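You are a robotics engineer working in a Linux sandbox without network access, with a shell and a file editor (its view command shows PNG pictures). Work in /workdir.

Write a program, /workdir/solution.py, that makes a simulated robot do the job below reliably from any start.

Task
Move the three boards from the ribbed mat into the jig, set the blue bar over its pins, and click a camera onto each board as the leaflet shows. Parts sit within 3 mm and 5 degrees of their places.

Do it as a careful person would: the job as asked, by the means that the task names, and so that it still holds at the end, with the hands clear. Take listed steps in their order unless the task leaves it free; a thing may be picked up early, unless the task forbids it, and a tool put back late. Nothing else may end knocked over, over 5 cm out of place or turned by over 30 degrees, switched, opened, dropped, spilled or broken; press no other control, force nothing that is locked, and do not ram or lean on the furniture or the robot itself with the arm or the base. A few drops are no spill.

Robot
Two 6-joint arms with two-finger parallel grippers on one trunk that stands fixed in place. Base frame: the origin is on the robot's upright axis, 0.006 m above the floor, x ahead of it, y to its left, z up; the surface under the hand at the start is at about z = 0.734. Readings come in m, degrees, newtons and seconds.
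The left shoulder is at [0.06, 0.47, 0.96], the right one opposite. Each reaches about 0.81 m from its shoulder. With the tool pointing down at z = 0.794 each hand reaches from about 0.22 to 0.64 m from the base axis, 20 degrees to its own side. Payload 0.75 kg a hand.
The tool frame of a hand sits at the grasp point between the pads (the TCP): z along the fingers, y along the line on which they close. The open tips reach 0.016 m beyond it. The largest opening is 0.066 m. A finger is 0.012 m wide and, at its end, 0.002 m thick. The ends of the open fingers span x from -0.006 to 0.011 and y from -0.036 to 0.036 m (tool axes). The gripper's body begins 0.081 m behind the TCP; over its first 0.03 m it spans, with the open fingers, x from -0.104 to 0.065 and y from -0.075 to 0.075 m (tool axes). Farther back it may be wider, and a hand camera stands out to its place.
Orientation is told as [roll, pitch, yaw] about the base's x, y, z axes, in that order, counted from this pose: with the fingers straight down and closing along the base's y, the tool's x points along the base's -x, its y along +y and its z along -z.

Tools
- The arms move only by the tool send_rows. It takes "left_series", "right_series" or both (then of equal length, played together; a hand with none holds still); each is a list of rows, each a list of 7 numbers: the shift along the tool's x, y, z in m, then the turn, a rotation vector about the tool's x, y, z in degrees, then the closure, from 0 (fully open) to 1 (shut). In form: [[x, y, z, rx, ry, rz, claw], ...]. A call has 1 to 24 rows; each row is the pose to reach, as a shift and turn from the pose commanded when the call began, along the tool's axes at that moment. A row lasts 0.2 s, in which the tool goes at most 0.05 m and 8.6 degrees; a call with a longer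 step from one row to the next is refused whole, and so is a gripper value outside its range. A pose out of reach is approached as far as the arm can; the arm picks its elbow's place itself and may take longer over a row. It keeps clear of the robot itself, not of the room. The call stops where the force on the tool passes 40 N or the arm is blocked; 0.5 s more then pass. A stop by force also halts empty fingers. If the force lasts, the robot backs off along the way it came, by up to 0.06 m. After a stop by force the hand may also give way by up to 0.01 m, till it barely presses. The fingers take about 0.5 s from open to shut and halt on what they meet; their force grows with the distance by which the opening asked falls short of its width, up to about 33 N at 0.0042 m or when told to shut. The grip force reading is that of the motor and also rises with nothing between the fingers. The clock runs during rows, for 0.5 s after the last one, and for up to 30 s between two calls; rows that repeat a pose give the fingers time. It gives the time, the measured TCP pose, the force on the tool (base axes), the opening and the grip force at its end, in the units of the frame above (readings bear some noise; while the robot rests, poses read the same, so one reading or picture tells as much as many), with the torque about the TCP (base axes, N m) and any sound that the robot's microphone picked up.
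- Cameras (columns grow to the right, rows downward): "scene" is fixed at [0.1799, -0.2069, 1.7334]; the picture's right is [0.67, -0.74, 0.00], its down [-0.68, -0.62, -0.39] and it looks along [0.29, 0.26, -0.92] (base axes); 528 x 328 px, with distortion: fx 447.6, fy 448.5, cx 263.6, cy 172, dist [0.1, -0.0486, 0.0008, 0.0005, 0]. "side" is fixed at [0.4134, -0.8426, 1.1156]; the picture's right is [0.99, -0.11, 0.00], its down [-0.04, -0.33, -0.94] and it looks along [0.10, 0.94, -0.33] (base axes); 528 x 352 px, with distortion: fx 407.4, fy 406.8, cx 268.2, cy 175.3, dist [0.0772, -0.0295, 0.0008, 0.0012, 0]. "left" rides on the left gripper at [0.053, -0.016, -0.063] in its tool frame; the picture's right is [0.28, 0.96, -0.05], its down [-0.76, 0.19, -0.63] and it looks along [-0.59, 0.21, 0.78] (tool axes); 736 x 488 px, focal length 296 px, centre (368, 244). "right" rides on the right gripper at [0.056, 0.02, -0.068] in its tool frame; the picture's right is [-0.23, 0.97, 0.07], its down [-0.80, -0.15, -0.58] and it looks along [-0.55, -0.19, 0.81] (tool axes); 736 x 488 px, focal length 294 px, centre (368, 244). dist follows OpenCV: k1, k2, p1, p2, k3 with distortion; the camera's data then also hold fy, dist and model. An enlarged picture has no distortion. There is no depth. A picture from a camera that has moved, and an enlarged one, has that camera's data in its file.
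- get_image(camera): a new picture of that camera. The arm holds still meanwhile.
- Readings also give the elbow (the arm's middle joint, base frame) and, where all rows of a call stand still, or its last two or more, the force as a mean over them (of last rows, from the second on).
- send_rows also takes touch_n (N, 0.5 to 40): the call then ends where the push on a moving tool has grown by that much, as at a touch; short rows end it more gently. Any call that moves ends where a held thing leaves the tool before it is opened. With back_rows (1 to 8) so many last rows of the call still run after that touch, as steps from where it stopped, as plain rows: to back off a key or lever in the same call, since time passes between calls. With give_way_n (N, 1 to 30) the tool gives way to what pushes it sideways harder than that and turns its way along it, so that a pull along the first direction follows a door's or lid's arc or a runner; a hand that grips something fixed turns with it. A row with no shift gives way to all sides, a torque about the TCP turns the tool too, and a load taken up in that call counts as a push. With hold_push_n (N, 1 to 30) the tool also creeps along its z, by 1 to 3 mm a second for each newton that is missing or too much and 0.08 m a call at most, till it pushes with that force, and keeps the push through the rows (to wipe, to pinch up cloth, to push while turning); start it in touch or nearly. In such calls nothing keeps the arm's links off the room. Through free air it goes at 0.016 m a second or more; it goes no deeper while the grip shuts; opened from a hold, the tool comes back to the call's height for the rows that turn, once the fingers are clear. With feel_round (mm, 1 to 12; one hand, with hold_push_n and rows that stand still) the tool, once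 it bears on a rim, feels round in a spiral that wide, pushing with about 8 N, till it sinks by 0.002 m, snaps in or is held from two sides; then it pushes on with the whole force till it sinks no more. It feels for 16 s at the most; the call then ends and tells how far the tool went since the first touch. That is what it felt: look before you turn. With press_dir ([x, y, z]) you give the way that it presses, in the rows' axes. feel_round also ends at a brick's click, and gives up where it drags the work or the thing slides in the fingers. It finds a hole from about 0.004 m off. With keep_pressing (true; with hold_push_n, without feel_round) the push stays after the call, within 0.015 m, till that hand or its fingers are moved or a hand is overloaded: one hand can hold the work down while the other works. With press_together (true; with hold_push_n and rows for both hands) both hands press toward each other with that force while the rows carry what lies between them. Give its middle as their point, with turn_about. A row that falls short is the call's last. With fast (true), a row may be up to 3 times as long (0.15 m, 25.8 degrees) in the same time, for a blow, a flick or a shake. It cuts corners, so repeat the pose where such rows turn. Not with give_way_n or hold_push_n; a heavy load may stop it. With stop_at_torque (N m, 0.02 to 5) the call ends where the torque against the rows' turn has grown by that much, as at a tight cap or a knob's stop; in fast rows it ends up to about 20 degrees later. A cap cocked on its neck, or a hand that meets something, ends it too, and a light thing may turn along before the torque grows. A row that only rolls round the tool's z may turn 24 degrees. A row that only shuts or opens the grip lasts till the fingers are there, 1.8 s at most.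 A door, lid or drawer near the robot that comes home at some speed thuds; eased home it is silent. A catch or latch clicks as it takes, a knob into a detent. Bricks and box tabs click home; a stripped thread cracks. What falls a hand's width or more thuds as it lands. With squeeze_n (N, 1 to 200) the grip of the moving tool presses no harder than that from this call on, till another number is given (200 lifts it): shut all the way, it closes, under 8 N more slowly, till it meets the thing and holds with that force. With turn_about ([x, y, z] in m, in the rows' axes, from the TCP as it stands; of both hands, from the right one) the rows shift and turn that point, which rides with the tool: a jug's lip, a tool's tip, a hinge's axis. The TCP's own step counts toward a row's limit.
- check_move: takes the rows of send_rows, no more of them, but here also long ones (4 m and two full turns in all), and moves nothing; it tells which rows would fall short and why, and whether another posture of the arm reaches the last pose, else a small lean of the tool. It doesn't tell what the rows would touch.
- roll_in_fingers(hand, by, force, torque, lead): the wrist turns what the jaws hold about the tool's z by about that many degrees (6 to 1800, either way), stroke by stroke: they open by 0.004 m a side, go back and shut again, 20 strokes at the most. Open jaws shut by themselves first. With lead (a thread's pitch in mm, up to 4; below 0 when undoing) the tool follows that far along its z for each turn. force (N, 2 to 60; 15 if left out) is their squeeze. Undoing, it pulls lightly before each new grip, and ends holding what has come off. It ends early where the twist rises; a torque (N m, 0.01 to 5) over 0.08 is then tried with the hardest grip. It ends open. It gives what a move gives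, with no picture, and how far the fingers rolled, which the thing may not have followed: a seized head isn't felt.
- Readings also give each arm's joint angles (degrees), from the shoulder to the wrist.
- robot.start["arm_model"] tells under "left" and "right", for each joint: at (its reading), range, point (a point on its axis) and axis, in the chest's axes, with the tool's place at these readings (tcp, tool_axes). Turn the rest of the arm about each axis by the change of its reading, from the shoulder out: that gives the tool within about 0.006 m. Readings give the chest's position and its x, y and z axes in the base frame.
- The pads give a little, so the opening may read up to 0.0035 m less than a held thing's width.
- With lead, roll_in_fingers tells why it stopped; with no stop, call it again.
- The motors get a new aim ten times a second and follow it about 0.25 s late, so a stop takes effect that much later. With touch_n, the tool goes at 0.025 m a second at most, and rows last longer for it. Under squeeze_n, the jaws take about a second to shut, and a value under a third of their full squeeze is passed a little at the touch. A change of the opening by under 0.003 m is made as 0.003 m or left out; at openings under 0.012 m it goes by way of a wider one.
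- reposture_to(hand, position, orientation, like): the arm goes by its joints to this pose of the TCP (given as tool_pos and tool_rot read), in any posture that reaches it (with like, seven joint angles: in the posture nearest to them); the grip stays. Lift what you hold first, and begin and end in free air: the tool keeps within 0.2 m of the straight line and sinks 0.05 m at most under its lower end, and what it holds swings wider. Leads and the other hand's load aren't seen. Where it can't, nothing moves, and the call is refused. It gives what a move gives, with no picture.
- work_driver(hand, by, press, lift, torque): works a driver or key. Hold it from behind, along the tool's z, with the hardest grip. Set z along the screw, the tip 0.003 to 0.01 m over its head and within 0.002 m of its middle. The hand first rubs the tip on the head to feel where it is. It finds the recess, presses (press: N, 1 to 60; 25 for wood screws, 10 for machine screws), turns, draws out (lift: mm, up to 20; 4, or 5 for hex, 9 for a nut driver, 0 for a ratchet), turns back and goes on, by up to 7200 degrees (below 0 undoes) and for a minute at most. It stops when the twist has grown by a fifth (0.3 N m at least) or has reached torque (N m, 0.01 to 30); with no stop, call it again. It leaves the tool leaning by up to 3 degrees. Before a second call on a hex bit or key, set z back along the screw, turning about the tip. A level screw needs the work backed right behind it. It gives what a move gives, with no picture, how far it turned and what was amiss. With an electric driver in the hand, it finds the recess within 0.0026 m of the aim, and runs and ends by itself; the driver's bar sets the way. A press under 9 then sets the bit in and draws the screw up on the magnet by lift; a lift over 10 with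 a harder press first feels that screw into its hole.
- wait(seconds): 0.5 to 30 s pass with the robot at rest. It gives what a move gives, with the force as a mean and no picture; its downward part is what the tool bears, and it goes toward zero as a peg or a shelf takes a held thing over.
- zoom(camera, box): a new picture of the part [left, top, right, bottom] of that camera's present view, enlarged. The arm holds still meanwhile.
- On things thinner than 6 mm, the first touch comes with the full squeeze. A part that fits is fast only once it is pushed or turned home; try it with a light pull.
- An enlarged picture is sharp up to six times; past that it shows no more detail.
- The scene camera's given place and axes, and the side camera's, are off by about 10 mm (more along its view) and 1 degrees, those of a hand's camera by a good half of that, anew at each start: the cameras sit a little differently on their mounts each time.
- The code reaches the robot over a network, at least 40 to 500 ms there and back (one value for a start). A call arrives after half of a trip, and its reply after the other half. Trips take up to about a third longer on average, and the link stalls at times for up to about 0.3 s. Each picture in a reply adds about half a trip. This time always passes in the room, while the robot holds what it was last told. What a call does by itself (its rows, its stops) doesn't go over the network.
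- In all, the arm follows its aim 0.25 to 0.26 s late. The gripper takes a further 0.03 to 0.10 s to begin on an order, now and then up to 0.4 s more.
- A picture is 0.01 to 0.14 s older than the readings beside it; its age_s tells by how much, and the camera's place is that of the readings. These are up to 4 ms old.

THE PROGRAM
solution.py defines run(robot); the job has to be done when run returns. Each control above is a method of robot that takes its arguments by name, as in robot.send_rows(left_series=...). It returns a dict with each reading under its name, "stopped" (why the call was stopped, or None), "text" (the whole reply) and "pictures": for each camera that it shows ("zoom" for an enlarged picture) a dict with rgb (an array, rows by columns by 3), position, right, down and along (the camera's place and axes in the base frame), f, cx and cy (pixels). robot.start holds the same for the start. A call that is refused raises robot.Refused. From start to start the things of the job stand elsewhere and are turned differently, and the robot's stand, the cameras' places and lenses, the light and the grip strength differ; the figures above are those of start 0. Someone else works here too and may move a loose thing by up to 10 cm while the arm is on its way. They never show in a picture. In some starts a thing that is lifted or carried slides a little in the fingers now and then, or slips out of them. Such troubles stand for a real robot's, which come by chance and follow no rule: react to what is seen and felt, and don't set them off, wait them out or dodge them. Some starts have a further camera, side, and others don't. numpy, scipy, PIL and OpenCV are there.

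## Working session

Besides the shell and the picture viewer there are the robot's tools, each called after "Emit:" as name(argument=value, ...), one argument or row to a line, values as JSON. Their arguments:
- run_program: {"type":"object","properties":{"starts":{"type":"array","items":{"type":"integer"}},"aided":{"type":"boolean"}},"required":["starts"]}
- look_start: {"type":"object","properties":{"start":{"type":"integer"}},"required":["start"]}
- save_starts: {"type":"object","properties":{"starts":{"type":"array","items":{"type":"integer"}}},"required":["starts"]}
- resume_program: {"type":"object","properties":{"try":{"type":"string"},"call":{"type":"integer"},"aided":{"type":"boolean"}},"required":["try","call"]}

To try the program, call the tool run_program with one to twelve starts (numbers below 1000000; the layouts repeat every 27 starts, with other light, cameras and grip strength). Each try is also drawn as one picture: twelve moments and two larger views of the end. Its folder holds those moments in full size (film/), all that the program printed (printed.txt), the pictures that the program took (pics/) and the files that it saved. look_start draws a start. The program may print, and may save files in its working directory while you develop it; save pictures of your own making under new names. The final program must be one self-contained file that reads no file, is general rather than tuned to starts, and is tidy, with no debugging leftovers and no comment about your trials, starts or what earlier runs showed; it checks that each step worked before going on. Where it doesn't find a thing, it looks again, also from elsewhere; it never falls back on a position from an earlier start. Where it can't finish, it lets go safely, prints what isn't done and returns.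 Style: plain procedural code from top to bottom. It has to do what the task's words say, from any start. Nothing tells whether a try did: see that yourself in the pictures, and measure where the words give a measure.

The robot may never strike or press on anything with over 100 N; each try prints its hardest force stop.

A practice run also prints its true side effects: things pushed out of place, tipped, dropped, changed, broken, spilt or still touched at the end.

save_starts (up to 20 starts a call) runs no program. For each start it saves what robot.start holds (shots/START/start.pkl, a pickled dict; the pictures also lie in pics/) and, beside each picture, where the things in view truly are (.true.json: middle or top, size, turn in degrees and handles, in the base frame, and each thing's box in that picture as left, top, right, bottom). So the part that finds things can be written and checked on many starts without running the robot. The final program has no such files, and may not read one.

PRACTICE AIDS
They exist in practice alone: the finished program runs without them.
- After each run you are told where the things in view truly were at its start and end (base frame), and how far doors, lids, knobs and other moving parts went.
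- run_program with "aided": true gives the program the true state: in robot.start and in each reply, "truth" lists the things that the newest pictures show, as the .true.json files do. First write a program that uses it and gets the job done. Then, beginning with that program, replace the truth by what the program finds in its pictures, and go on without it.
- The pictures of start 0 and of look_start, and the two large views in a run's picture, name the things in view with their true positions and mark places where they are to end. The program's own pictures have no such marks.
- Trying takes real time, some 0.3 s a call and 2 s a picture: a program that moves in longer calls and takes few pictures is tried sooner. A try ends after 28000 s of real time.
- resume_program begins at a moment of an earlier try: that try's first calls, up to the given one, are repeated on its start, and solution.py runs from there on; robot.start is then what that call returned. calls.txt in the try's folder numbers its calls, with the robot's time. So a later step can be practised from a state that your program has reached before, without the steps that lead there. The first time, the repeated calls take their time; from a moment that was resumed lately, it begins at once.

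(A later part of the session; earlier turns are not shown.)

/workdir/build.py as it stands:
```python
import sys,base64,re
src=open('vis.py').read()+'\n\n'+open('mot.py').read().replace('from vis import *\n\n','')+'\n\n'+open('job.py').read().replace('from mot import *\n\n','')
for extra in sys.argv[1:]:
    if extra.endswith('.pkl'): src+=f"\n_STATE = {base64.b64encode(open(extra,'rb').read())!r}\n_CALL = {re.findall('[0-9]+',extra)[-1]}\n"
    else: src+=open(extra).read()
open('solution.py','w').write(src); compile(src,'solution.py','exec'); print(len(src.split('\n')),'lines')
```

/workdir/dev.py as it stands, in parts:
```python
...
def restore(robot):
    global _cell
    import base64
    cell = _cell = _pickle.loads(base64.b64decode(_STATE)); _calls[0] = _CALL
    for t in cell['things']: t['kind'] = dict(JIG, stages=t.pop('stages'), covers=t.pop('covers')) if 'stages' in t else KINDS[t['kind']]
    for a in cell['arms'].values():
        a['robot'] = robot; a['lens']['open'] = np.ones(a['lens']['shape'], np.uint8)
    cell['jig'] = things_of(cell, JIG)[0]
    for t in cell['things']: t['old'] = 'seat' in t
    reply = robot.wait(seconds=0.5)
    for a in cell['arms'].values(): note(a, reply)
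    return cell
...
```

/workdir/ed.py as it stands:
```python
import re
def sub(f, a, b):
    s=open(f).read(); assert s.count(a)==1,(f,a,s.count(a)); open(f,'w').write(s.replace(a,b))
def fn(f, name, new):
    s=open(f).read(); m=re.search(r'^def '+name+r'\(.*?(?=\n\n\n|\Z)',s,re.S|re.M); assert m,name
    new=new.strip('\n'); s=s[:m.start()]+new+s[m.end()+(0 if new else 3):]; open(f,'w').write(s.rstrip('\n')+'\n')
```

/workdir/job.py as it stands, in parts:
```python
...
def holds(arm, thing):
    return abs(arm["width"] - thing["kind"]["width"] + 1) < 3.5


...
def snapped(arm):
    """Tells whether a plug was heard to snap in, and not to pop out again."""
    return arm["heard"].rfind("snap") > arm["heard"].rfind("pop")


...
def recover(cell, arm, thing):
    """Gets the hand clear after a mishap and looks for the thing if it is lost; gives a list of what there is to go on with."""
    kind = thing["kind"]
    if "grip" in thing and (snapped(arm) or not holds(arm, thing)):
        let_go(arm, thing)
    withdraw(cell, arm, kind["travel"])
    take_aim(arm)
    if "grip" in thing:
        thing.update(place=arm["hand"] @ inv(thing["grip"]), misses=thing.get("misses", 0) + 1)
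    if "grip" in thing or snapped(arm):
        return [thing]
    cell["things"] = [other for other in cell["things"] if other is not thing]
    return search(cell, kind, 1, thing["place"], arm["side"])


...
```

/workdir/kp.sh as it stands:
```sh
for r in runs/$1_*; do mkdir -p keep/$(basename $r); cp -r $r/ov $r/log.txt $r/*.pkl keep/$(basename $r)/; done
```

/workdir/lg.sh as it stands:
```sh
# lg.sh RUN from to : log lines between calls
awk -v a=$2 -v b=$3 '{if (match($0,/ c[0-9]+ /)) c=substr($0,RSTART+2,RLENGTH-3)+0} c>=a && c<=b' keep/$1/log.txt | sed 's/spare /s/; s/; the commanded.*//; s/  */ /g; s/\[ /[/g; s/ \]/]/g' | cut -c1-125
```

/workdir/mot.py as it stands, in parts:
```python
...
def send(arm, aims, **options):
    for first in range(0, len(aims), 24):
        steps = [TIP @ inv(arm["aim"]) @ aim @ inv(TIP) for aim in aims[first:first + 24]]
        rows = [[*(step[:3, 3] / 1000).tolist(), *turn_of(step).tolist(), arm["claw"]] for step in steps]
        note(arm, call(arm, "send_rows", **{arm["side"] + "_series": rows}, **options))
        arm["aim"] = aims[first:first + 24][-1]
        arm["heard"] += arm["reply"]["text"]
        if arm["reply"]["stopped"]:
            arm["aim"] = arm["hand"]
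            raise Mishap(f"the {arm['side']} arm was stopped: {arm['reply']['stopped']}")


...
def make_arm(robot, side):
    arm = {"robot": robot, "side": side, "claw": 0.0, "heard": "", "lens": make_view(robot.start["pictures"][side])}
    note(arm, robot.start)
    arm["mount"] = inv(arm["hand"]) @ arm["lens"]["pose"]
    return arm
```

```bash
cd /workdir && sh lg.sh 065_start67 405 461 | grep -v "^ #" | cut -c1-110 | tail -24;  sh lg.sh 065_start59 462 481 | grep -v "^ #" | cut -c1-110 | tail -12
```

```text
 nudge c426 [-1. -0. -0.9] miss [-0.5 -0.3 -2.2] s[4.] F[-0.5, -0.7, 0.7] w7.1
 nudge c428 [0.5 0.3 2.2] miss [0.3 1.5 2.5] s[4.7] F[1.0, 3.1, -2.7] w7.1
 nudge c430 [-0.3 -1.5 -2.5] miss [-1. -0.5 -3.1] s[3.5] F[-2.6, -3.4, 1.2] w7.1
 nudge c432 [1. 0.5 3.1] miss [-0.1 -0.9 -2.] s[3.6] F[0.3, 0.6, -1.5] w7.1
hover camera [-0.5 -0.7 5.4] [4.3 -7.7 1.3]
 nudge c436 [0.5 0.7 -5.9] miss [0.4 1.3 4.1] s[2.7] F[-0.1, 0.6, -0.3] w7.1
 press c437 2 moved [-0.4 -0.7 -1.5] F[-0.3, -0.8, 5.0] q[79.7 36.9] w7.1
press_home camera [0.2 0.4 2.3] [5.6 -8.1 0.7]
 press c440 8 moved [0. 0.4 -0.5] F[1.4, 2.0, 9.1] q[79.6 37.3] w7.1
 press c441 13 moved [-0. 0.5 -0.3] F[-0.7, -0.1, 17.3] q[79.6 37.4] w7.1
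 press c442 18 moved [0. -0. 0.2] F[4.3, 5.0, 17.9] q[79.4 37.9] w7.1
click_on camera [-2.1 -0.2 13.7] [4.6 -1. 3.5]
 nudge c449 [1.4 0.1 -6.4] miss [-0.1 1.6 4.5] s[7.5] F[-0.4, 0.0, 0.8] w7.1
 nudge c450 [0.1 -1.6 -4.5] miss [0.3 0.1 2.5] s[7.] F[-0.5, -0.9, 1.8] w7.1
 nudge c451 [-0.3 -0.1 -2.5] miss [0.4 0.2 1.8] s[6.9] F[0.8, 1.3, 0.3] w7.1
hover camera [-0. 0. 8.8] [10.7 -2.6 0.7]
 nudge c454 [-0.5 0.5 -4.5] miss [0.4 -0.7 3.3] s[6.6] F[-2.5, -2.6, 5.2] w7.1
 nudge c455 [-0.4 0.7 -3.3] miss [0.4 -0.7 3.4] s[6.5] F[-3.8, -3.7, 7.4] w7.1
 nudge c456 [-0.4 0.7 -3.4] miss [0.6 1.8 4.6] s[6.5] F[-3.0, -3.0, 9.3] w7.1
 nudge c457 [-0.6 -1.8 -4.6] miss [0.6 1.9 5.6] s[6.8] F[-2.5, -0.4, 11.1] w7.1
 nudge c458 [-0.6 -1.9 -5.6] miss [0.8 2.3 6.] s[6.7] F[-4.3, -4.0, 13.7] w7.1
 nudge c459 [-0.8 -2.3 -6.] miss [0.9 1.8 6.6] s[6.7] F[-3.1, -3.3, 12.7] w7.1
 nudge c460 [-0.9 -1.8 -6.6] miss [0.8 1.9 7.2] s[6.8] F[-4.1, -3.5, 13.3] w7.1
 nudge c461 [-0.8 -1.9 -7.2] miss [0.8 2.2 7.5] s[6.8] F[-5.7, -4.7, 16.0] w7.1
 nudge c468 [0.9 -1.4 -0.1] miss [-1.3 -0.2 -1.5] s[12.8] F[1.1, 0.9, 0.2] w7.3
 nudge c469 [1.3 0.2 0.] miss [-1.5 0.5 0.6] s[12.7] F[0.2, 0.7, 1.0] w7.3
 nudge c470 [1.5 -0.5 0.] miss [-2.1 1.7 -0.3] s[12.2] F[0.1, 0.1, 0.7] w7.3
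 nudge c471 [2.1 -1.7 0.] miss [-1.5 0.8 0.1] s[12.1] F[0.5, 0.3, -0.1] w7.3
 nudge c472 [1.5 -0.8 0.] miss [-2.6 -1.1 -2.6] s[12.] F[-0.4, -0.9, 1.3] w7.3
 nudge c473 [2.6 1.1 3.8] miss [-1. 0.6 -1.4] s[11.6] F[-0.5, 0.5, 1.7] w7.3
hover camera [-1. 1.9 5.4] [18.4 -1.6 2.1]
 nudge c475 [1.5 -0.7 -5.9] miss [-0.4 1.2 3.5] s[10.3] F[-1.9, -2.3, 4.9] w7.3
 press c476 2 moved [0.1 -0.5 -0.] F[4.7, 4.1, 7.4] q[75.8 46.3] w7.3
press_home camera [-0.2 1.8 2.9] [18.8 -3.3 2.5]
 nudge c480 [1.7 -0.5 1.4] miss [-3.2 -0.1 -2.9] s[11.5] F[-2.9, -3.8, 4.6] w7.3
 nudge c481 [3.2 0.1 2.9] miss [-1.6 2. 2.1] s[11.2] F[-5.4, -6.8, 13.4] w7.3
```

```bash
cd /workdir && python - <<'E'
from ed import *
sub('mot.py','''        if arm["reply"]["stopped"]:
''','''        arm["stops"] = arm["stops"] + 1 if arm["reply"]["stopped"] else 0
        if arm["stops"]:
''')
sub('mot.py','"heard": "", "lens"','"heard": "", "stops": 0, "lens"')
sub('job.py','(snapped(arm) or not holds(arm, thing)):','(snapped(arm) or arm["stops"] > 1 or not holds(arm, thing)):')
sub('dev.py',"a['robot'] = robot;","a['robot'] = robot; a['stops'] = 0;")
E
python build.py dev.py
```

```text
1503 lines
```

Emit:
run_program(
  starts=[105,96,84,85,94,107,50,44,39,28],
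)

```text
start 105: the program ran to its end; ended at 816 s after 375 calls; force stops 0; side effects: none; picture: runs/071_start105/film.png
truly, at the start (base frame, m): terminal board middle [0.527, 0.359, 0.752], turned 95.0 degrees; terminal board middle [0.563, 0.25, 0.752], turned 99.0 degrees; terminal board middle [0.544, 0.154, 0.752], turned -71.0 degrees; hold-down bar middle [0.38, -0.06, 0.741], turned -93.0 degrees; scanner camera module middle [0.461, -0.276, 0.75], turned -137.0 degrees; scanner camera module middle [0.422, -0.308, 0.75], turned -141.0 degrees; scanner camera module middle [0.495, -0.311, 0.75], turned 38.0 degrees; scanner camera module middle [0.456, -0.347, 0.75], turned -153.0 degrees; second receipt printer middle [0.468, 0.236, 0.757], turned to -12.9 degrees (shut 0.0, open 40.0); first receipt printer middle [0.431, 0.351, 0.757], turned to -12.9 degrees (shut 0.0, open 40.0); third receipt printer middle [0.633, 0.184, 0.764], turned to 0.0 degrees (shut 0.0, open 40.0); ribbed foam mat middle [0.584, 0.256, 0.739], turned -86.0 degrees; module rest middle [0.459, -0.31, 0.74], turned -138.0 degrees
truly, at the end (base frame, m): terminal board middle [0.561, 0.012, 0.756], turned -85.0 degrees; terminal board middle [0.568, -0.08, 0.756], turned -86.0 degrees; terminal board middle [0.575, -0.171, 0.756], turned -85.0 degrees; hold-down bar middle [0.521, -0.084, 0.766], turned -85.0 degrees; scanner camera module middle [0.601, 0.008, 0.761], turned -91.0 degrees; scanner camera module middle [0.422, -0.308, 0.75], turned -141.0 degrees; scanner camera module middle [0.495, -0.311, 0.75], turned 38.0 degrees; scanner camera module middle [0.456, -0.347, 0.75], turned -153.0 degrees; first receipt printer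 middle [0.655, 0.024, 0.768], turned to -0.0 degrees (shut 0.0, open 40.0); second receipt printer middle [0.662, -0.074, 0.768], turned to -0.0 degrees (shut 0.0, open 40.0); third receipt printer middle [0.669, -0.164, 0.768], turned to -0.0 degrees (shut 0.0, open 40.0); camera leaflet middle [0.831, -0.102, 0.865], turned -84.0 degrees; ribbed foam mat middle [0.585, 0.256, 0.739], turned -86.0 degrees; carton of card readers middle [0.812, 0.242, 0.815], turned -53.0 degrees; carton of shield cans middle [0.81, 0.245, 0.76], turned -48.0 degrees; module rest middle [0.459, -0.31, 0.74], turned -138.0 degrees
truly, parts that move: second receipt printer turns from 0 (shut) to 40 (open) degrees: -12.9 at the start, -85 to 0.1 on the way, -0 at the end; first receipt printer turns from 0 (shut) to 40 (open) degrees: -12.9 at the start, -85 to 0.6 on the way, -0 at the end; third receipt printer turns from 0 (shut) to 40 (open) degrees: 0 at the start, -85 to 0.2 on the way, -0 at the end
c205 the board was not seen where it was expected

    check_seat(cell, arm, camera, seat, 3)
    ~~~~~~~~~~^^^^^^^^^^^^^^^^^^^^^^^^^^^^
  File "solution.py", line 1094, in check_seat
    if not on_seat(cell, arm, thing, *arguments):
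           ~~~~~~~^^^^^^^^^^^^^^^^^^^^^^^^^^^^^^
TypeError: on_seat() takes 4 positional arguments but 5 were given

real 770 cpu 97

start 96: the program ran to its end; ended at 797 s after 407 calls; force stops 0; side effects: none; picture: runs/071_start96/film.png
truly, at the start (base frame, m): terminal board middle [0.469, 0.46, 0.768], turned 101.0 degrees; terminal board middle [0.478, 0.382, 0.768], turned 101.0 degrees; terminal board middle [0.511, 0.27, 0.768], turned 93.0 degrees; hold-down bar middle [0.341, -0.012, 0.757], turned -106.0 degrees; scanner camera module middle [0.455, -0.2, 0.766], turned 97.0 degrees; scanner camera module middle [0.455, -0.253, 0.766], turned -81.0 degrees; scanner camera module middle [0.51, -0.203, 0.766], turned 83.0 degrees; scanner camera module middle [0.505, -0.252, 0.766], turned -98.0 degrees; third receipt printer middle [0.415, 0.267, 0.773], turned to -12.9 degrees (shut 0.0, open 40.0); module rest middle [0.479, -0.226, 0.756], turned -95.0 degrees; second receipt printer middle [0.383, 0.365, 0.773], turned to -12.9 degrees (shut 0.0, open 40.0); first receipt printer middle [0.374, 0.443, 0.773], turned to -12.9 degrees (shut 0.0, open 40.0); ribbed foam mat middle [0.518, 0.379, 0.755], turned -83.0 degrees
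truly, at the end (base frame, m): terminal board middle [0.567, 0.094, 0.772], turned -89.0 degrees; terminal board middle [0.568, 0.002, 0.772], turned -89.0 degrees; terminal board middle [0.57, -0.09, 0.772], turned -89.0 degrees; hold-down bar middle [0.52, 0.002, 0.782], turned -89.0 degrees; scanner camera module middle [0.455, -0.2, 0.766], turned 97.0 degrees; scanner camera module middle [0.608, -0.005, 0.777], turned -90.0 degrees; scanner camera module middle [0.51, -0.203, 0.766], turned 83.0 degrees; scanner camera module middle [0.607, 0.087, 0.776], turned -89.0 degrees; second receipt printer middle [0.662, 0.008, 0.784], turned to -0.0 degrees (shut 0.0, open 40.0); third receipt printer middle [0.664, -0.088, 0.784], turned to -0.0 degrees (shut 0.0, open 40.0); first receipt printer middle [0.661, 0.097, 0.784], turned to -0.0 degrees (shut 0.0, open 40.0); camera leaflet middle [0.841, 0.004, 0.881], turned -89.0 degrees; module rest middle [0.479, -0.226, 0.756], turned -95.0 degrees; ribbed foam mat middle [0.519, 0.379, 0.755], turned -82.0 degrees; carton of card readers middle [0.83, 0.337, 0.831], turned -95.0 degrees; carton of shield cans middle [0.83, 0.341, 0.776], turned -90.0 degrees
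truly, parts that move: third receipt printer turns from 0 (shut) to 40 (open) degrees: -12.9 at the start, -85 to 0.4 on the way, -0 at the end; second receipt printer turns from 0 (shut) to 40 (open) degrees: -12.9 at the start, -85 to -0 on the way, -0 at the end; first receipt printer turns from 0 (shut) to 40 (open) degrees: -12.9 at the start, -85 to -0 on the way, -0 at the end
c118 the board is not seen on its seat

    check_seat(cell, arm, camera, seat, 3)
    ~~~~~~~~~~^^^^^^^^^^^^^^^^^^^^^^^^^^^^
  File "solution.py", line 1094, in check_seat
    if not on_seat(cell, arm, thing, *arguments):
           ~~~~~~~^^^^^^^^^^^^^^^^^^^^^^^^^^^^^^
TypeError: on_seat() takes 4 positional arguments but 5 were given

real 860 cpu 130

start 84: the program ran to its end; ended at 1009 s after 474 calls; force stops 1, the hardest at 40 N; side effects: none; picture: runs/071_start84/film.png
truly, at the start (base frame, m): terminal board middle [0.49, 0.364, 0.757], turned -77.0 degrees; terminal board middle [0.506, 0.283, 0.757], turned 112.0 degrees; terminal board middle [0.564, 0.165, 0.757], turned 97.0 degrees; hold-down bar middle [0.355, -0.035, 0.746], turned 102.0 degrees; scanner camera module middle [0.481, -0.274, 0.755], turned -106.0 degrees; scanner camera module middle [0.466, -0.319, 0.755], turned -111.0 degrees; scanner camera module middle [0.533, -0.287, 0.755], turned -105.0 degrees; scanner camera module middle [0.514, -0.333, 0.755], turned 66.0 degrees; second receipt printer middle [0.417, 0.247, 0.762], turned to -12.9 degrees (shut 0.0, open 40.0); module rest middle [0.499, -0.303, 0.745], turned -108.0 degrees; third receipt printer middle [0.469, 0.154, 0.762], turned to -12.9 degrees (shut 0.0, open 40.0)
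truly, at the end (base frame, m): terminal board middle [0.562, 0.058, 0.761], turned -91.0 degrees; terminal board middle [0.562, -0.034, 0.761], turned -91.0 degrees; terminal board middle [0.559, -0.127, 0.761], turned -91.0 degrees; hold-down bar middle [0.514, -0.034, 0.771], turned 89.0 degrees; scanner camera module middle [0.602, 0.05, 0.765], turned -91.0 degrees; scanner camera module middle [0.599, -0.135, 0.765], turned -91.0 degrees; scanner camera module middle [0.601, -0.042, 0.765], turned -89.0 degrees; scanner camera module middle [0.514, -0.333, 0.755], turned 66.0 degrees; module rest middle [0.499, -0.302, 0.745], turned -108.0 degrees; ribbed foam mat middle [0.551, 0.278, 0.745], turned -74.0 degrees
truly, parts that move: second receipt printer turns from 0 (shut) to 40 (open) degrees: -12.9 at the start, -85 to -0 on the way, -0 at the end; third receipt printer turns from 0 (shut) to 40 (open) degrees: -12.9 at the start, -85 to 4 on the way, -0 at the end; first receipt printer turns from 0 (shut) to 40 (open) degrees: -0 at the start, -85 to -0 on the way, -0 at the end
c294 the right row 6 (right hand): the held thing left the tool
c424 the right row 2 (right hand): the force on the tool passed its limit at 40 N (the readings are from 
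c474 Not done: camera 2
real 967 cpu 136

start 85: the program ran to its end; ended at 894 s after 410 calls; force stops 0; side effects: none; picture: runs/071_start85/film.png
truly, at the start (base frame, m): terminal board middle [0.461, 0.45, 0.763], turned 119.0 degrees; terminal board middle [0.493, 0.359, 0.763], turned 114.0 degrees; terminal board middle [0.524, 0.255, 0.763], turned -44.0 degrees; hold-down bar middle [0.333, 0.098, 0.752], turned -89.0 degrees; scanner camera module middle [0.544, -0.205, 0.761], turned 42.0 degrees; scanner camera module middle [0.53, -0.25, 0.761], turned -111.0 degrees; scanner camera module middle [0.596, -0.218, 0.761], turned -117.0 degrees; scanner camera module middle [0.578, -0.261, 0.761], turned 63.0 degrees; second receipt printer middle [0.405, 0.322, 0.768], turned to -12.9 degrees (shut 0.0, open 40.0); first receipt printer middle [0.376, 0.405, 0.768], turned to -12.9 degrees (shut 0.0, open 40.0); third receipt printer middle [0.589, 0.323, 0.775], turned to 0.0 degrees (shut 0.0, open 40.0); ribbed foam mat middle [0.525, 0.366, 0.75], turned -78.0 degrees; module rest middle [0.563, -0.233, 0.751], turned -108.0 degrees
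truly, at the end (base frame, m): terminal board middle [0.556, -0.077, 0.767], turned -84.0 degrees; terminal board middle [0.545, 0.016, 0.767], turned -84.0 degrees; terminal board middle [0.536, 0.106, 0.767], turned -84.0 degrees; hold-down bar middle [0.498, 0.011, 0.777], turned -84.0 degrees; scanner camera module middle [0.544, -0.205, 0.761], turned 42.0 degrees; scanner camera module middle [0.576, 0.103, 0.771], turned -84.0 degrees; scanner camera module middle [0.585, 0.013, 0.772], turned -82.0 degrees; second receipt printer middle [0.638, 0.032, 0.779], turned to -0.0 degrees (shut 0.0, open 40.0); first receipt printer middle [0.649, -0.069, 0.779], turned to -0.0 degrees (shut 0.0, open 40.0); third receipt printer middle [0.629, 0.117, 0.779], turned to -0.0 degrees (shut 0.0, open 40.0); camera leaflet middle [0.802, 0.052, 0.876], turned -79.0 degrees; module rest middle [0.563, -0.233, 0.751], turned -108.0 degrees; ribbed foam mat middle [0.525, 0.366, 0.75], turned -78.0 degrees; carton of aerial films middle [0.85, -0.278, 0.826], turned -120.0 degrees; carton of coin cells middle [0.851, -0.274, 0.771], turned -115.0 degrees; carton of sim holders middle [0.848, -0.282, 0.881], turned -125.0 degrees
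truly, parts that move: second receipt printer turns from 0 (shut) to 40 (open) degrees: -12.9 at the start, -85 to 0.6 on the way, -0 at the end; first receipt printer turns from 0 (shut) to 40 (open) degrees: -12.9 at the start, -85 to 10.9 on the way, -0 at the end; third receipt printer turns from 0 (shut) to 40 (open) degrees: 0 at the start, -85 to 1.1 on the way, -0 at the end
c123 the board was not seen where it was expected
c272 the right row 5 (right hand): the held thing left the tool

    check_seat(cell, arm, camera, seat, 3)
    ~~~~~~~~~~^^^^^^^^^^^^^^^^^^^^^^^^^^^^
  File "solution.py", line 1094, in check_seat
    if not on_seat(cell, arm, thing, *arguments):
           ~~~~~~~^^^^^^^^^^^^^^^^^^^^^^^^^^^^^^
TypeError: on_seat() takes 4 positional arguments but 5 were given

real 934 cpu 178

start 94: the program ran to its end; ended at 892 s after 424 calls; force stops 0; side effects: none; picture: runs/071_start94/film.png
truly, at the start (base frame, m): terminal board middle [0.431, 0.408, 0.754], turned 102.0 degrees; terminal board middle [0.494, 0.324, 0.754], turned 93.0 degrees; terminal board middle [0.504, 0.249, 0.754], turned -85.0 degrees; hold-down bar middle [0.329, -0.07, 0.743], turned -32.0 degrees; scanner camera module middle [0.44, -0.258, 0.752], turned -63.0 degrees; scanner camera module middle [0.435, -0.302, 0.752], turned 96.0 degrees; scanner camera module middle [0.492, -0.265, 0.752], turned -99.0 degrees; scanner camera module middle [0.482, -0.311, 0.752], turned -110.0 degrees; module rest middle [0.46, -0.284, 0.742], turned -99.0 degrees; second receipt printer middle [0.398, 0.321, 0.759], turned to -12.9 degrees (shut 0.0, open 40.0); first receipt printer middle [0.337, 0.388, 0.759], turned to -12.9 degrees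 (shut 0.0, open 40.0); ribbed foam mat middle [0.505, 0.347, 0.742], turned -72.0 degrees; third receipt printer middle [0.598, 0.257, 0.767], turned to 0.0 degrees (shut 0.0, open 40.0)
truly, at the end (base frame, m): terminal board middle [0.554, -0.095, 0.758], turned -88.0 degrees; terminal board middle [0.551, -0.002, 0.758], turned -88.0 degrees; terminal board middle [0.549, 0.089, 0.758], turned -88.0 degrees; hold-down bar middle [0.503, -0.004, 0.768], turned -88.0 degrees; scanner camera module middle [0.44, -0.258, 0.752], turned -63.0 degrees; scanner camera module middle [0.435, -0.302, 0.752], turned 96.0 degrees; scanner camera module middle [0.492, -0.265, 0.752], turned -99.0 degrees; scanner camera module middle [0.59, 0.083, 0.764], turned -84.0 degrees; third receipt printer middle [0.644, 0.09, 0.771], turned to -0.0 degrees (shut 0.0, open 40.0); second receipt printer middle [0.645, -0.006, 0.771], turned to -0.0 degrees (shut 0.0, open 40.0); first receipt printer middle [0.648, -0.093, 0.771], turned to -0.0 degrees (shut 0.0, open 40.0); camera leaflet middle [0.828, -0.02, 0.867], turned -88.0 degrees; ribbed foam mat middle [0.506, 0.347, 0.742], turned -72.0 degrees; carton of card readers middle [0.805, 0.307, 0.817], turned -67.0 degrees; carton of shield cans middle [0.804, 0.311, 0.762], turned -62.0 degrees; module rest middle [0.46, -0.284, 0.742], turned -99.0 degrees
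truly, parts that move: second receipt printer turns from 0 (shut) to 40 (open) degrees: -12.9 at the start, -85 to 0.2 on the way, -0 at the end; first receipt printer turns from 0 (shut) to 40 (open) degrees: -12.9 at the start, -85 to 1.2 on the way, -0 at the end; third receipt printer turns from 0 (shut) to 40 (open) degrees: 0 at the start, -85 to 0.6 on the way, -0 at the end
c301 the right row 12 (right hand): the held thing left the tool
c323 the right row 16 (right hand): the held thing left the tool
c338 the camera was not seen where it was expected

    check_seat(cell, arm, camera, seat, 3)
    ~~~~~~~~~~^^^^^^^^^^^^^^^^^^^^^^^^^^^^
  File "solution.py", line 1094, in check_seat
    if not on_seat(cell, arm, thing, *arguments):
           ~~~~~~~^^^^^^^^^^^^^^^^^^^^^^^^^^^^^^
TypeError: on_seat() takes 4 positional arguments but 5 were given

real 911 cpu 142

start 107: the program ran to its end; ended at 912 s after 433 calls; force stops 0; side effects: none; picture: runs/071_start107/film.png
truly, at the start (base frame, m): terminal board middle [0.376, 0.375, 0.76], turned 92.0 degrees; terminal board middle [0.395, 0.284, 0.76], turned 99.0 degrees; terminal board middle [0.419, 0.162, 0.76], turned 111.0 degrees; hold-down bar middle [0.406, -0.052, 0.749], turned -87.0 degrees; scanner camera module middle [0.478, -0.277, 0.758], turned -85.0 degrees; scanner camera module middle [0.497, -0.324, 0.758], turned -74.0 degrees; scanner camera module middle [0.531, -0.26, 0.758], turned -81.0 degrees; scanner camera module middle [0.546, -0.307, 0.758], turned -72.0 degrees; third receipt printer middle [0.329, 0.128, 0.765], turned to -12.8 degrees (shut 0.0, open 40.0); second receipt printer middle [0.3, 0.27, 0.765], turned to -12.9 degrees (shut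 0.0, open 40.0); ribbed foam mat middle [0.422, 0.278, 0.747], turned -81.0 degrees; first receipt printer middle [0.28, 0.373, 0.765], turned to -12.8 degrees (shut 0.0, open 40.0); module rest middle [0.514, -0.291, 0.748], turned -71.0 degrees
truly, at the end (base frame, m): terminal board middle [0.544, 0.085, 0.764], turned -86.0 degrees; terminal board middle [0.556, -0.098, 0.764], turned -86.0 degrees; terminal board middle [0.55, -0.006, 0.764], turned -86.0 degrees; hold-down bar middle [0.503, -0.009, 0.774], turned -86.0 degrees; scanner camera module middle [0.584, 0.08, 0.768], turned -86.0 degrees; scanner camera module middle [0.596, -0.103, 0.768], turned -86.0 degrees; scanner camera module middle [0.59, -0.011, 0.768], turned -84.0 degrees; scanner camera module middle [0.546, -0.307, 0.758], turned -72.0 degrees; ribbed foam mat middle [0.422, 0.278, 0.747], turned -81.0 degrees; module rest middle [0.514, -0.291, 0.748], turned -71.0 degrees
truly, parts that move: third receipt printer turns from 0 (shut) to 40 (open) degrees: -12.8 at the start, -85 to 1 on the way, -0 at the end; second receipt printer turns from 0 (shut) to 40 (open) degrees: -12.9 at the start, -85 to 0.2 on the way, -0 at the end; first receipt printer turns from 0 (shut) to 40 (open) degrees: -12.8 at the start, -85 to 0.1 on the way, -0 at the end
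c433 Done.
real 906 cpu 138

start 50: the program ran to its end; ended at 1367 s after 605 calls; force stops 0; side effects: none; picture: runs/071_start50/film.png
truly, at the start (base frame, m): terminal board middle [0.619, 0.233, 0.751], turned -133.0 degrees; terminal board middle [0.542, 0.173, 0.751], turned 33.0 degrees; terminal board middle [0.484, 0.077, 0.751], turned 42.0 degrees; hold-down bar middle [0.36, -0.241, 0.74], turned 93.0 degrees; scanner camera module middle [0.448, -0.419, 0.749], turned -114.0 degrees; scanner camera module middle [0.413, -0.453, 0.749], turned -145.0 degrees; scanner camera module middle [0.489, -0.447, 0.749], turned 30.0 degrees; scanner camera module middle [0.459, -0.485, 0.749], turned -142.0 degrees; third receipt printer middle [0.422, 0.15, 0.756], turned to -12.7 degrees (shut 0.0, open 40.0); second receipt printer middle [0.491, 0.254, 0.756], turned to -12.9 degrees (shut 0.0, open 40.0); ribbed foam mat middle [0.577, 0.146, 0.738], turned -135.0 degrees; module rest middle [0.455, -0.453, 0.739], turned -128.0 degrees; first receipt printer middle [0.687, 0.168, 0.763], turned to -0.0 degrees (shut 0.0, open 40.0)
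truly, at the end (base frame, m): terminal board middle [0.498, -0.304, 0.755], turned -102.0 degrees; terminal board middle [0.535, -0.125, 0.755], turned -102.0 degrees; terminal board middle [0.516, -0.214, 0.755], turned -102.0 degrees; hold-down bar middle [0.47, -0.204, 0.765], turned 78.0 degrees; scanner camera module middle [0.451, -0.416, 0.745], turned 151.0 degrees; scanner camera module middle [0.554, -0.23, 0.759], turned -102.0 degrees; scanner camera module middle [0.535, -0.319, 0.759], turned -101.0 degrees; scanner camera module middle [0.573, -0.14, 0.759], turned -101.0 degrees; module rest middle [0.455, -0.453, 0.739], turned -128.0 degrees; first receipt printer middle [0.589, -0.327, 0.767], turned to -0.0 degrees (shut 0.0, open 40.0); carton of sim holders middle [0.714, -0.618, 0.869], turned -88.0 degrees; carton of aerial films middle [0.713, -0.614, 0.814], turned -83.0 degrees
truly, parts that move: third receipt printer turns from 0 (shut) to 40 (open) degrees: -12.7 at the start, -85 to 2.4 on the way, -0 at the end; second receipt printer turns from 0 (shut) to 40 (open) degrees: -12.9 at the start, -85 to 6.1 on the way, -0 at the end; first receipt printer turns from 0 (shut) to 40 (open) degrees: -0 at the start, -85 to 4.7 on the way, -0 at the end
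c101 the board is not seen on its seat
c205 the right row 17 (right hand): the held thing left the tool
c295 the board was not seen where it was expected
c489 the right row 11 (right hand): the held thing left the tool
c605 Done.
real 1087 cpu 144

start 44: the program ran to its end; ended at 1005 s after 474 calls; force stops 0; side effects: none; picture: runs/071_start44/film.png
truly, at the start (base frame, m): terminal board middle [0.622, 0.333, 0.76], turned 66.0 degrees; terminal board middle [0.611, 0.256, 0.76], turned 69.0 degrees; terminal board middle [0.573, 0.149, 0.76], turned 69.0 degrees; hold-down bar middle [0.322, -0.106, 0.749], turned 73.0 degrees; scanner camera module middle [0.517, -0.283, 0.758], turned -117.0 degrees; scanner camera module middle [0.503, -0.329, 0.758], turned -110.0 degrees; scanner camera module middle [0.568, -0.293, 0.758], turned 60.0 degrees; scanner camera module middle [0.556, -0.343, 0.758], turned -104.0 degrees; third receipt printer middle [0.485, 0.185, 0.765], turned to -12.7 degrees (shut 0.0, open 40.0); second receipt printer middle [0.522, 0.292, 0.765], turned to -12.9 degrees (shut 0.0, open 40.0); module rest middle [0.536, -0.312, 0.748], turned -107.0 degrees; first receipt printer middle [0.534, 0.373, 0.765], turned to -12.9 degrees (shut 0.0, open 40.0); ribbed foam mat middle [0.641, 0.245, 0.747], turned -110.0 degrees
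truly, at the end (base frame, m): terminal board middle [0.553, 0.029, 0.764], turned -98.0 degrees; terminal board middle [0.539, -0.063, 0.764], turned -98.0 degrees; terminal board middle [0.526, -0.154, 0.764], turned -98.0 degrees; hold-down bar middle [0.491, -0.056, 0.774], turned -98.0 degrees; scanner camera module middle [0.591, 0.016, 0.768], turned -100.0 degrees; scanner camera module middle [0.577, -0.076, 0.768], turned -98.0 degrees; scanner camera module middle [0.568, -0.293, 0.758], turned 60.0 degrees; scanner camera module middle [0.564, -0.167, 0.768], turned -98.0 degrees; module rest middle [0.536, -0.312, 0.748], turned -107.0 degrees
truly, parts that move: third receipt printer turns from 0 (shut) to 40 (open) degrees: -12.7 at the start, -85 to 0.8 on the way, -0 at the end; second receipt printer turns from 0 (shut) to 40 (open) degrees: -12.9 at the start, -85 to 1.2 on the way, -0 at the end; first receipt printer turns from 0 (shut) to 40 (open) degrees: -12.9 at the start, -85 to 0.8 on the way, -0 at the end
c474 Done.
real 963 cpu 147

start 39: the program ran to its end; ended at 1002 s after 449 calls; force stops 1, the hardest at 40 N; side effects: none; picture: runs/071_start39/film.png
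truly, at the start (base frame, m): terminal board middle [0.528, 0.283, 0.763], turned 75.0 degrees; terminal board middle [0.546, 0.175, 0.763], turned 81.0 degrees; terminal board middle [0.539, 0.096, 0.763], turned 82.0 degrees; hold-down bar middle [0.348, 0.104, 0.752], turned 75.0 degrees; scanner camera module middle [0.522, -0.377, 0.761], turned -121.0 degrees; scanner camera module middle [0.496, -0.42, 0.761], turned -110.0 degrees; scanner camera module middle [0.57, -0.408, 0.761], turned -134.0 degrees; scanner camera module middle [0.543, -0.446, 0.761], turned -118.0 degrees; third receipt printer middle [0.444, 0.11, 0.768], turned to -12.9 degrees (shut 0.0, open 40.0); second receipt printer middle [0.452, 0.191, 0.768], turned to -12.9 degrees (shut 0.0, open 40.0); first receipt printer middle [0.435, 0.309, 0.768], turned to -12.9 degrees (shut 0.0, open 40.0); ribbed foam mat middle [0.568, 0.179, 0.751], turned -84.0 degrees; module rest middle [0.534, -0.412, 0.751], turned -124.0 degrees
truly, at the end (base frame, m): terminal board middle [0.519, -0.062, 0.767], turned -97.0 degrees; terminal board middle [0.506, -0.153, 0.767], turned -98.0 degrees; terminal board middle [0.494, -0.244, 0.767], turned -98.0 degrees; hold-down bar middle [0.459, -0.146, 0.777], turned 82.0 degrees; scanner camera module middle [0.522, -0.377, 0.761], turned -121.0 degrees; scanner camera module middle [0.532, -0.257, 0.772], turned -99.0 degrees; scanner camera module middle [0.558, -0.074, 0.772], turned -97.0 degrees; scanner camera module middle [0.545, -0.165, 0.772], turned -98.0 degrees; module rest middle [0.534, -0.412, 0.751], turned -124.0 degrees; third receipt printer middle [0.587, -0.258, 0.78], turned to -0.0 degrees (shut 0.0, open 40.0);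 carton of sim holders middle [0.728, -0.54, 0.881], turned -109.0 degrees; carton of aerial films middle [0.728, -0.536, 0.826], turned -104.0 degrees
truly, parts that move: third receipt printer turns from 0 (shut) to 40 (open) degrees: -12.9 at the start, -85 to 0.2 on the way, -0 at the end; second receipt printer turns from 0 (shut) to 40 (open) degrees: -12.9 at the start, -85 to 0.4 on the way, -0 at the end; first receipt printer turns from 0 (shut) to 40 (open) degrees: -12.9 at the start, -85 to 1.4 on the way, -0 at the end
c352 the right row 1 (right hand): the force on the tool passed its limit at 40 N (the readings are from 
c449 Not done: camera 1
real 875 cpu 98

start 28: the program ran to its end; ended at 1025 s after 503 calls; force stops 0; side effects: none; picture: runs/071_start28/film.png
truly, at the start (base frame, m): terminal board middle [0.411, 0.338, 0.768], turned -77.0 degrees; terminal board middle [0.417, 0.236, 0.768], turned 95.0 degrees; terminal board middle [0.432, 0.141, 0.768], turned -83.0 degrees; hold-down bar middle [0.378, -0.149, 0.757], turned -116.0 degrees; scanner camera module middle [0.562, -0.287, 0.766], turned 123.0 degrees; scanner camera module middle [0.595, -0.331, 0.766], turned -43.0 degrees; scanner camera module middle [0.611, -0.255, 0.766], turned -57.0 degrees; scanner camera module middle [0.636, -0.3, 0.766], turned -58.0 degrees; second receipt printer middle [0.322, 0.228, 0.773], turned to -12.9 degrees (shut 0.0, open 40.0); third receipt printer middle [0.526, 0.151, 0.781], turned to 0.0 degrees (shut 0.0, open 40.0); ribbed foam mat middle [0.46, 0.254, 0.756], turned -79.0 degrees
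truly, at the end (base frame, m): terminal board middle [0.557, -0.053, 0.772], turned -85.0 degrees; terminal board middle [0.565, -0.145, 0.772], turned -85.0 degrees; terminal board middle [0.549, 0.039, 0.772], turned -85.0 degrees; hold-down bar middle [0.509, -0.057, 0.782], turned -85.0 degrees; scanner camera module middle [0.589, 0.035, 0.776], turned -87.0 degrees; scanner camera module middle [0.597, -0.057, 0.776], turned -85.0 degrees; scanner camera module middle [0.611, -0.255, 0.766], turned -57.0 degrees; scanner camera module middle [0.605, -0.149, 0.776], turned -85.0 degrees; ribbed foam mat middle [0.461, 0.254, 0.756], turned -79.0 degrees; module rest middle [0.6, -0.292, 0.756], turned -57.0 degrees
truly, parts that move: second receipt printer turns from 0 (shut) to 40 (open) degrees: -12.9 at the start, -85 to 1.6 on the way, -0 at the end; third receipt printer turns from 0 (shut) to 40 (open) degrees: 0 at the start, -85 to 0.1 on the way, -0 at the end; first receipt printer turns from 0 (shut) to 40 (open) degrees: -0 at the start, -85 to 3.5 on the way, -0 at the end
c278 the bar is not seen on its seat
c503 Done.
real 968 cpu 140
```

```bash
cd /workdir && sh kp.sh 071; ls; cat dev.py
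```

```text
__pycache__
ba.py
ba_board.py
barcases.pkl
board1.pkl
board2.pkl
boardC.pkl
boardC2.pkl
board_ref.png
brief.sh
build.py
cands.pkl
dbg.py
dev.py
dry.py
e1.py
e2.py
e3.py
ed.py
feas.py
feas2.py
feas3.py
fit_board.py
fit_fing.py
fit_jig.py
fit_mod.py
grips.py
jig0.pkl
jig1.pkl
jigs.pkl
job.py
job_031.py
job_032.py
job_035.py
job_039.py
job_051.py
job_058.py
job_065.py
job_old.py
keep
kp.sh
lg.sh
lib.py
mod1.pkl
mont.py
mot.py
mv.py
nud.npy
nud.py
ov.py
pf2.py
pfit.py
pics
places.pkl
presses.py
presses2.py
redo.py
reg.py
runs
shots
sm.py
solution.py
start0
stats.py
surveys.pkl
sv.py
t.py
t1.py
t2.py
tilt.py
tilt2.py
tilt3.py
v
vis.py
vis_052.py
vis_058.py
vis_065.py
x.py
x0.py
x_press.py
x_work.py


# ======== development hooks
import sys as _sys, pickle as _pickle, os as _os, traceback as _tb, time as _time
np.set_printoptions(suppress=True, precision=1, linewidth=200)
_n = [0]; _calls = [0]; _os.makedirs('ov', exist_ok=True)
_home_in = home_in
def _draw(view, shape, place, reach):
    im = np.clip(view['rgb'], 0, 255).astype(np.uint8); im[view['open'] == 0] = im[view['open'] == 0] // 2 + np.uint8((40, 0, 0))
    pts, edge, across, found = match_edges(view, shape, place, reach)
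    if len(pts):
        at = pixels(view, apply(inv(view['pose']) @ place, pts)); good = found & (abs(((at - edge) * across).sum(1)) < 1.3)
        for (x, y), g in zip(at, good): cv2.circle(im, (int(round(x * 8)), int(round(y * 8))), 10, (0, 255, 0) if g else (255, 0, 255), -1, 16, 3)
    return im
def home_in(view, kind, guess, reach, twist):
    stages = kind['stages']; place, share = _home_in(view, kind, guess, reach, twist); _n[0] += 1; d = inv(guess[0]) @ place
    f = _sys._getframe(); names = []
    while f: names.append(f.f_code.co_name); f = f.f_back
    who = '<'.join([x for x in names[1:7] if x not in ('sight', 'locate', 'run', '_run', 'bring', 'seat_offset', 'check_seat')][:1])
    _log(f"  #{_n[0]} c{_calls[0]} {kind['name']}{kind['width'] if 'righted' in kind else ''} {who} r{reach} q{share:.2f} d{d[:3, 3]} {turn_of(d)}")
    cv2.imwrite(f'ov/{_n[0]}.jpg', _draw(view, shape_from(apply(inv(place), view['pose'][:3, 3]), stages[-1][0], kind), place, stages[-1][1])[..., ::-1])
    _pickle.dump((dict(view, rgb=cv2.imencode('.png', np.clip(view['rgb'] + .5, 0, 255).astype(np.uint8))[1], open=cv2.imencode('.png', view['open'])[1]), kind if kind['name'] == 'jig' or 'righted' in kind else kind['name'], guess, reach, twist, None, place, share), open(f'ov/{_n[0]}.pkl', 'wb'))
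    return place, share
def _log(*a):
    with open('log.txt', 'a') as f: _print(*a, file=f)
_print = print
def print(*a):
    _log(*a)
    if isinstance(a[0], str) and a[0][:1].isupper(): _print(f'c{_calls[0]}', ' '.join(map(str, a)).replace('Trying again, as ', '').replace('arm was stopped: stopped in ', '').replace('; the commanded pose is now the measured one', '')[:100])
_drive = drive; _moves = []
def drive(arm, angles, step, free=True):
    m = dict(side=arm['side'], q0=joints_now(arm), want=np.array(angles), step=step, free=free, aim0=arm['aim'], trim=arm['trim'].copy(), hold='grip' in str([t.keys() for t in _cell.get('things', [])]))
    _drive(arm, angles, step, free); m.update(q1=joints_now(arm), aim1=arm['aim']); _moves.append(m); _pickle.dump(_moves, open('moves.pkl', 'wb'))
_cell = {}
_set_up = set_up
def set_up(cell):
    global _cell
    _cell = cell; _set_up(cell)
_nudge = nudge
def nudge(arm, goal, free=True):
    d = (goal - arm['hand'])[:3, 3]; _nudge(arm, goal, free)
    _log(f"    nudge c{_calls[0]} {d} miss {(arm['hand'] - goal)[:3, 3]} spare {spare_reach(arm['side'], arm['hand'][None])} F{arm['reply'][arm['side'] + '_contact_force']} w{arm['width']:.1f}")
class _Robot:
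    def __init__(s, r): s.r = r; s.start = r.start; s.Refused = r.Refused
    def __getattr__(s, k):
        def call(**kw):
            _calls[0] += 1; rep = getattr(s.r, k)(**kw)
            extra = [l for l in rep['text'].split('\n') if any(w in l.lower() for w in ('sound', 'heard', 'click', 'thud'))]
            if extra or rep.get('stopped'): _log('    !!', _calls[0], extra, rep.get('stopped'))
            return rep
        return call
KINDS = {k['name']: k for k in (BOARD, BAR, CAMERA, JIG, REST)}
def checkpoint(cell, label=''):
    state = dict(cell, jig=None, things=[dict(t, kind=t['kind']['name'], **({'stages': t['kind']['stages'], 'covers': t['kind']['covers']} if t['kind']['name'] == 'jig' else {})) for t in cell['things']],
                 arms={s: {k: v for k, v in a.items() if k not in ('robot', 'lens', 'reply', 'view')} | {'lens': {'f': a['lens']['f'], 'centre': a['lens']['centre'], 'shape': a['lens']['open'].shape}} for s, a in cell['arms'].items()})
    _pickle.dump(state, open(f'state{_calls[0]}.pkl', 'wb')); _log(f'== state {_calls[0]} {label} cpu {_time.process_time():.0f}')
def restore(robot):
    global _cell
    import base64
    cell = _cell = _pickle.loads(base64.b64decode(_STATE)); _calls[0] = _CALL
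    for t in cell['things']: t['kind'] = dict(JIG, stages=t.pop('stages'), covers=t.pop('covers')) if 'stages' in t else KINDS[t['kind']]
    for a in cell['arms'].values():
        a['robot'] = robot; a['stops'] = 0; a['lens']['open'] = np.ones(a['lens']['shape'], np.uint8)
    cell['jig'] = things_of(cell, JIG)[0]
    for t in cell['things']: t['old'] = 'seat' in t
    reply = robot.wait(seconds=0.5)
    for a in cell['arms'].values(): note(a, reply)
    return cell
_bring = bring
_settled = settled
def settled(jig, t): return t if t.get('old') else _settled(jig, t)
_search = search
def search(cell, kind, count, *a): return [] if count == 4 and things_of(cell, kind) else _search(cell, kind, count, *a)
def bring(cell, kind, *a):
    done = [t for t in things_of(cell, kind) if t.get('old') and offset_between(t['seat'], a[0][0])[0] < 10]
    if done and len(a) == 1: return done[0], True
    held = [t for t in things_of(cell, kind) if 'grip' in t]
    if held: a = a[0], held
    checkpoint(cell, kind['name']); return _bring(cell, kind, *a)
_set_in = set_in
def set_in(cell, *a):
    checkpoint(cell, 'set_in'); return _set_in(cell, *a)
_click_on = click_on
def click_on(cell, *a):
    checkpoint(cell, 'click_on'); return _click_on(cell, *a)
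_tamp = tamp
def tamp(cell, *a):
    checkpoint(cell, 'tamp'); return _tamp(cell, *a)
_bring_over = bring_over
def bring_over(cell, arm, thing, seat):
    g = _bring_over(cell, arm, thing, seat); _log('tilt', turn_of(inv(seat) @ g), 'gripforce', arm['reply'][arm['side'] + '_grasp_force'], 'corner', min((apply(thing['grip'], (x, 0, 0)) for x in (-5, 5)), key=lambda p: p[2])); return g
_run = run
def run(robot):
    t = _time.time()
    try: _run(_Robot(robot))
    except Exception: _log(_tb.format_exc()); _print(_tb.format_exc()[-300:])
    _print('real', round(_time.time() - t), 'cpu', round(_time.process_time()))
_s = [0]
def snap(arm, cam='side', size=110, dz=-20):
    r = arm['robot']
    try: p = r.get_image(camera=cam)['pictures'][cam]
    except Exception: cam = 'scene'; p = r.get_image(camera=cam)['pictures'][cam]
    v = make_view(p); loc = apply(inv(v['pose']), arm['hand'][:3, 3] + (0, 0, dz)); u = pixels(v, loc); h, w = p['rgb'].shape[:2]
    e = np.array([1, h / w]) * max(size * v['f'] / loc[2], w / 12); c = np.clip(u - e, 0, np.array([w, h]) - 2 * e)
    im = r.zoom(camera=cam, box=[*c.tolist(), *(c + 2 * e).tolist()])['pictures']['zoom']['rgb']; _s[0] += 1
    cv2.imwrite(f'ov/{1000 + _s[0]}.jpg', im[..., ::-1]); _log(f'  snap {1000 + _s[0]}')
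TRIES = 12
_seat_offset = seat_offset
def seat_offset(arm, thing, *a):
    d = _seat_offset(arm, thing, *a); _log(_sys._getframe(1).f_code.co_name if 'grip' in thing else 'check', thing['kind']['name'], d[:3, 3], turn_of(d)); return d
_rattle = rattle
def rattle(arm, r):
    z = arm['hand'][:3, 3]; _rattle(arm, r); _log(f"    rattle c{_calls[0]} {r:.1f} moved {arm['hand'][:3, 3] - z}")
_fit = fit
def fit(sights, *a):
    r = _fit(sights, *a)
    if len(sights) == 2: _log(f'calibrate q{r[1]:.2f}')
    return r
_glide = glide
def glide(arm, *goals):
    z = arm['hand'][:3, 3]; _glide(arm, *goals)
    if _sys._getframe(1).f_code.co_name == 'let_go': _log(f"    out c{_calls[0]} moved {arm['hand'][:3, 3] - z} w{arm['width']:.1f}")
_plan = plan
def plan(cell, thing, seats):
    way = _plan(cell, thing, seats); g = way['grip']
    _log('plan', thing['kind']['name'], thing['place'][:3, 3], f"cost {way['cost']:.1f}", way['side'], f"lean {np.degrees(np.arctan2(g[0, 2], -g[2, 2])):.0f}", 'flip' if g[0, 0] > 0 else 'normal', ('spot', way['spot'][:3, 3].round().tolist(), round(yaw_of(way['spot']))) if 'spot' in way else '')
    return way
_bear_down = bear_down
def bear_down(arm, force):
    z = arm['hand'][:3, 3]; _bear_down(arm, force)
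    if force: _log(f"    press c{_calls[0]} {force:.0f} moved {arm['hand'][:3, 3] - z} F{arm['reply'][arm['side'] + '_contact_force']} q{joints_now(arm)[1:3]} w{arm['width']:.1f}")
_on_seat = on_seat
def on_seat(cell, arm, thing, seat):
    if _sys._getframe(1).f_locals.get('camera', {}).get('old') and thing['kind']['name'] == 'board': return True
    return _on_seat(cell, arm, thing, seat)
```

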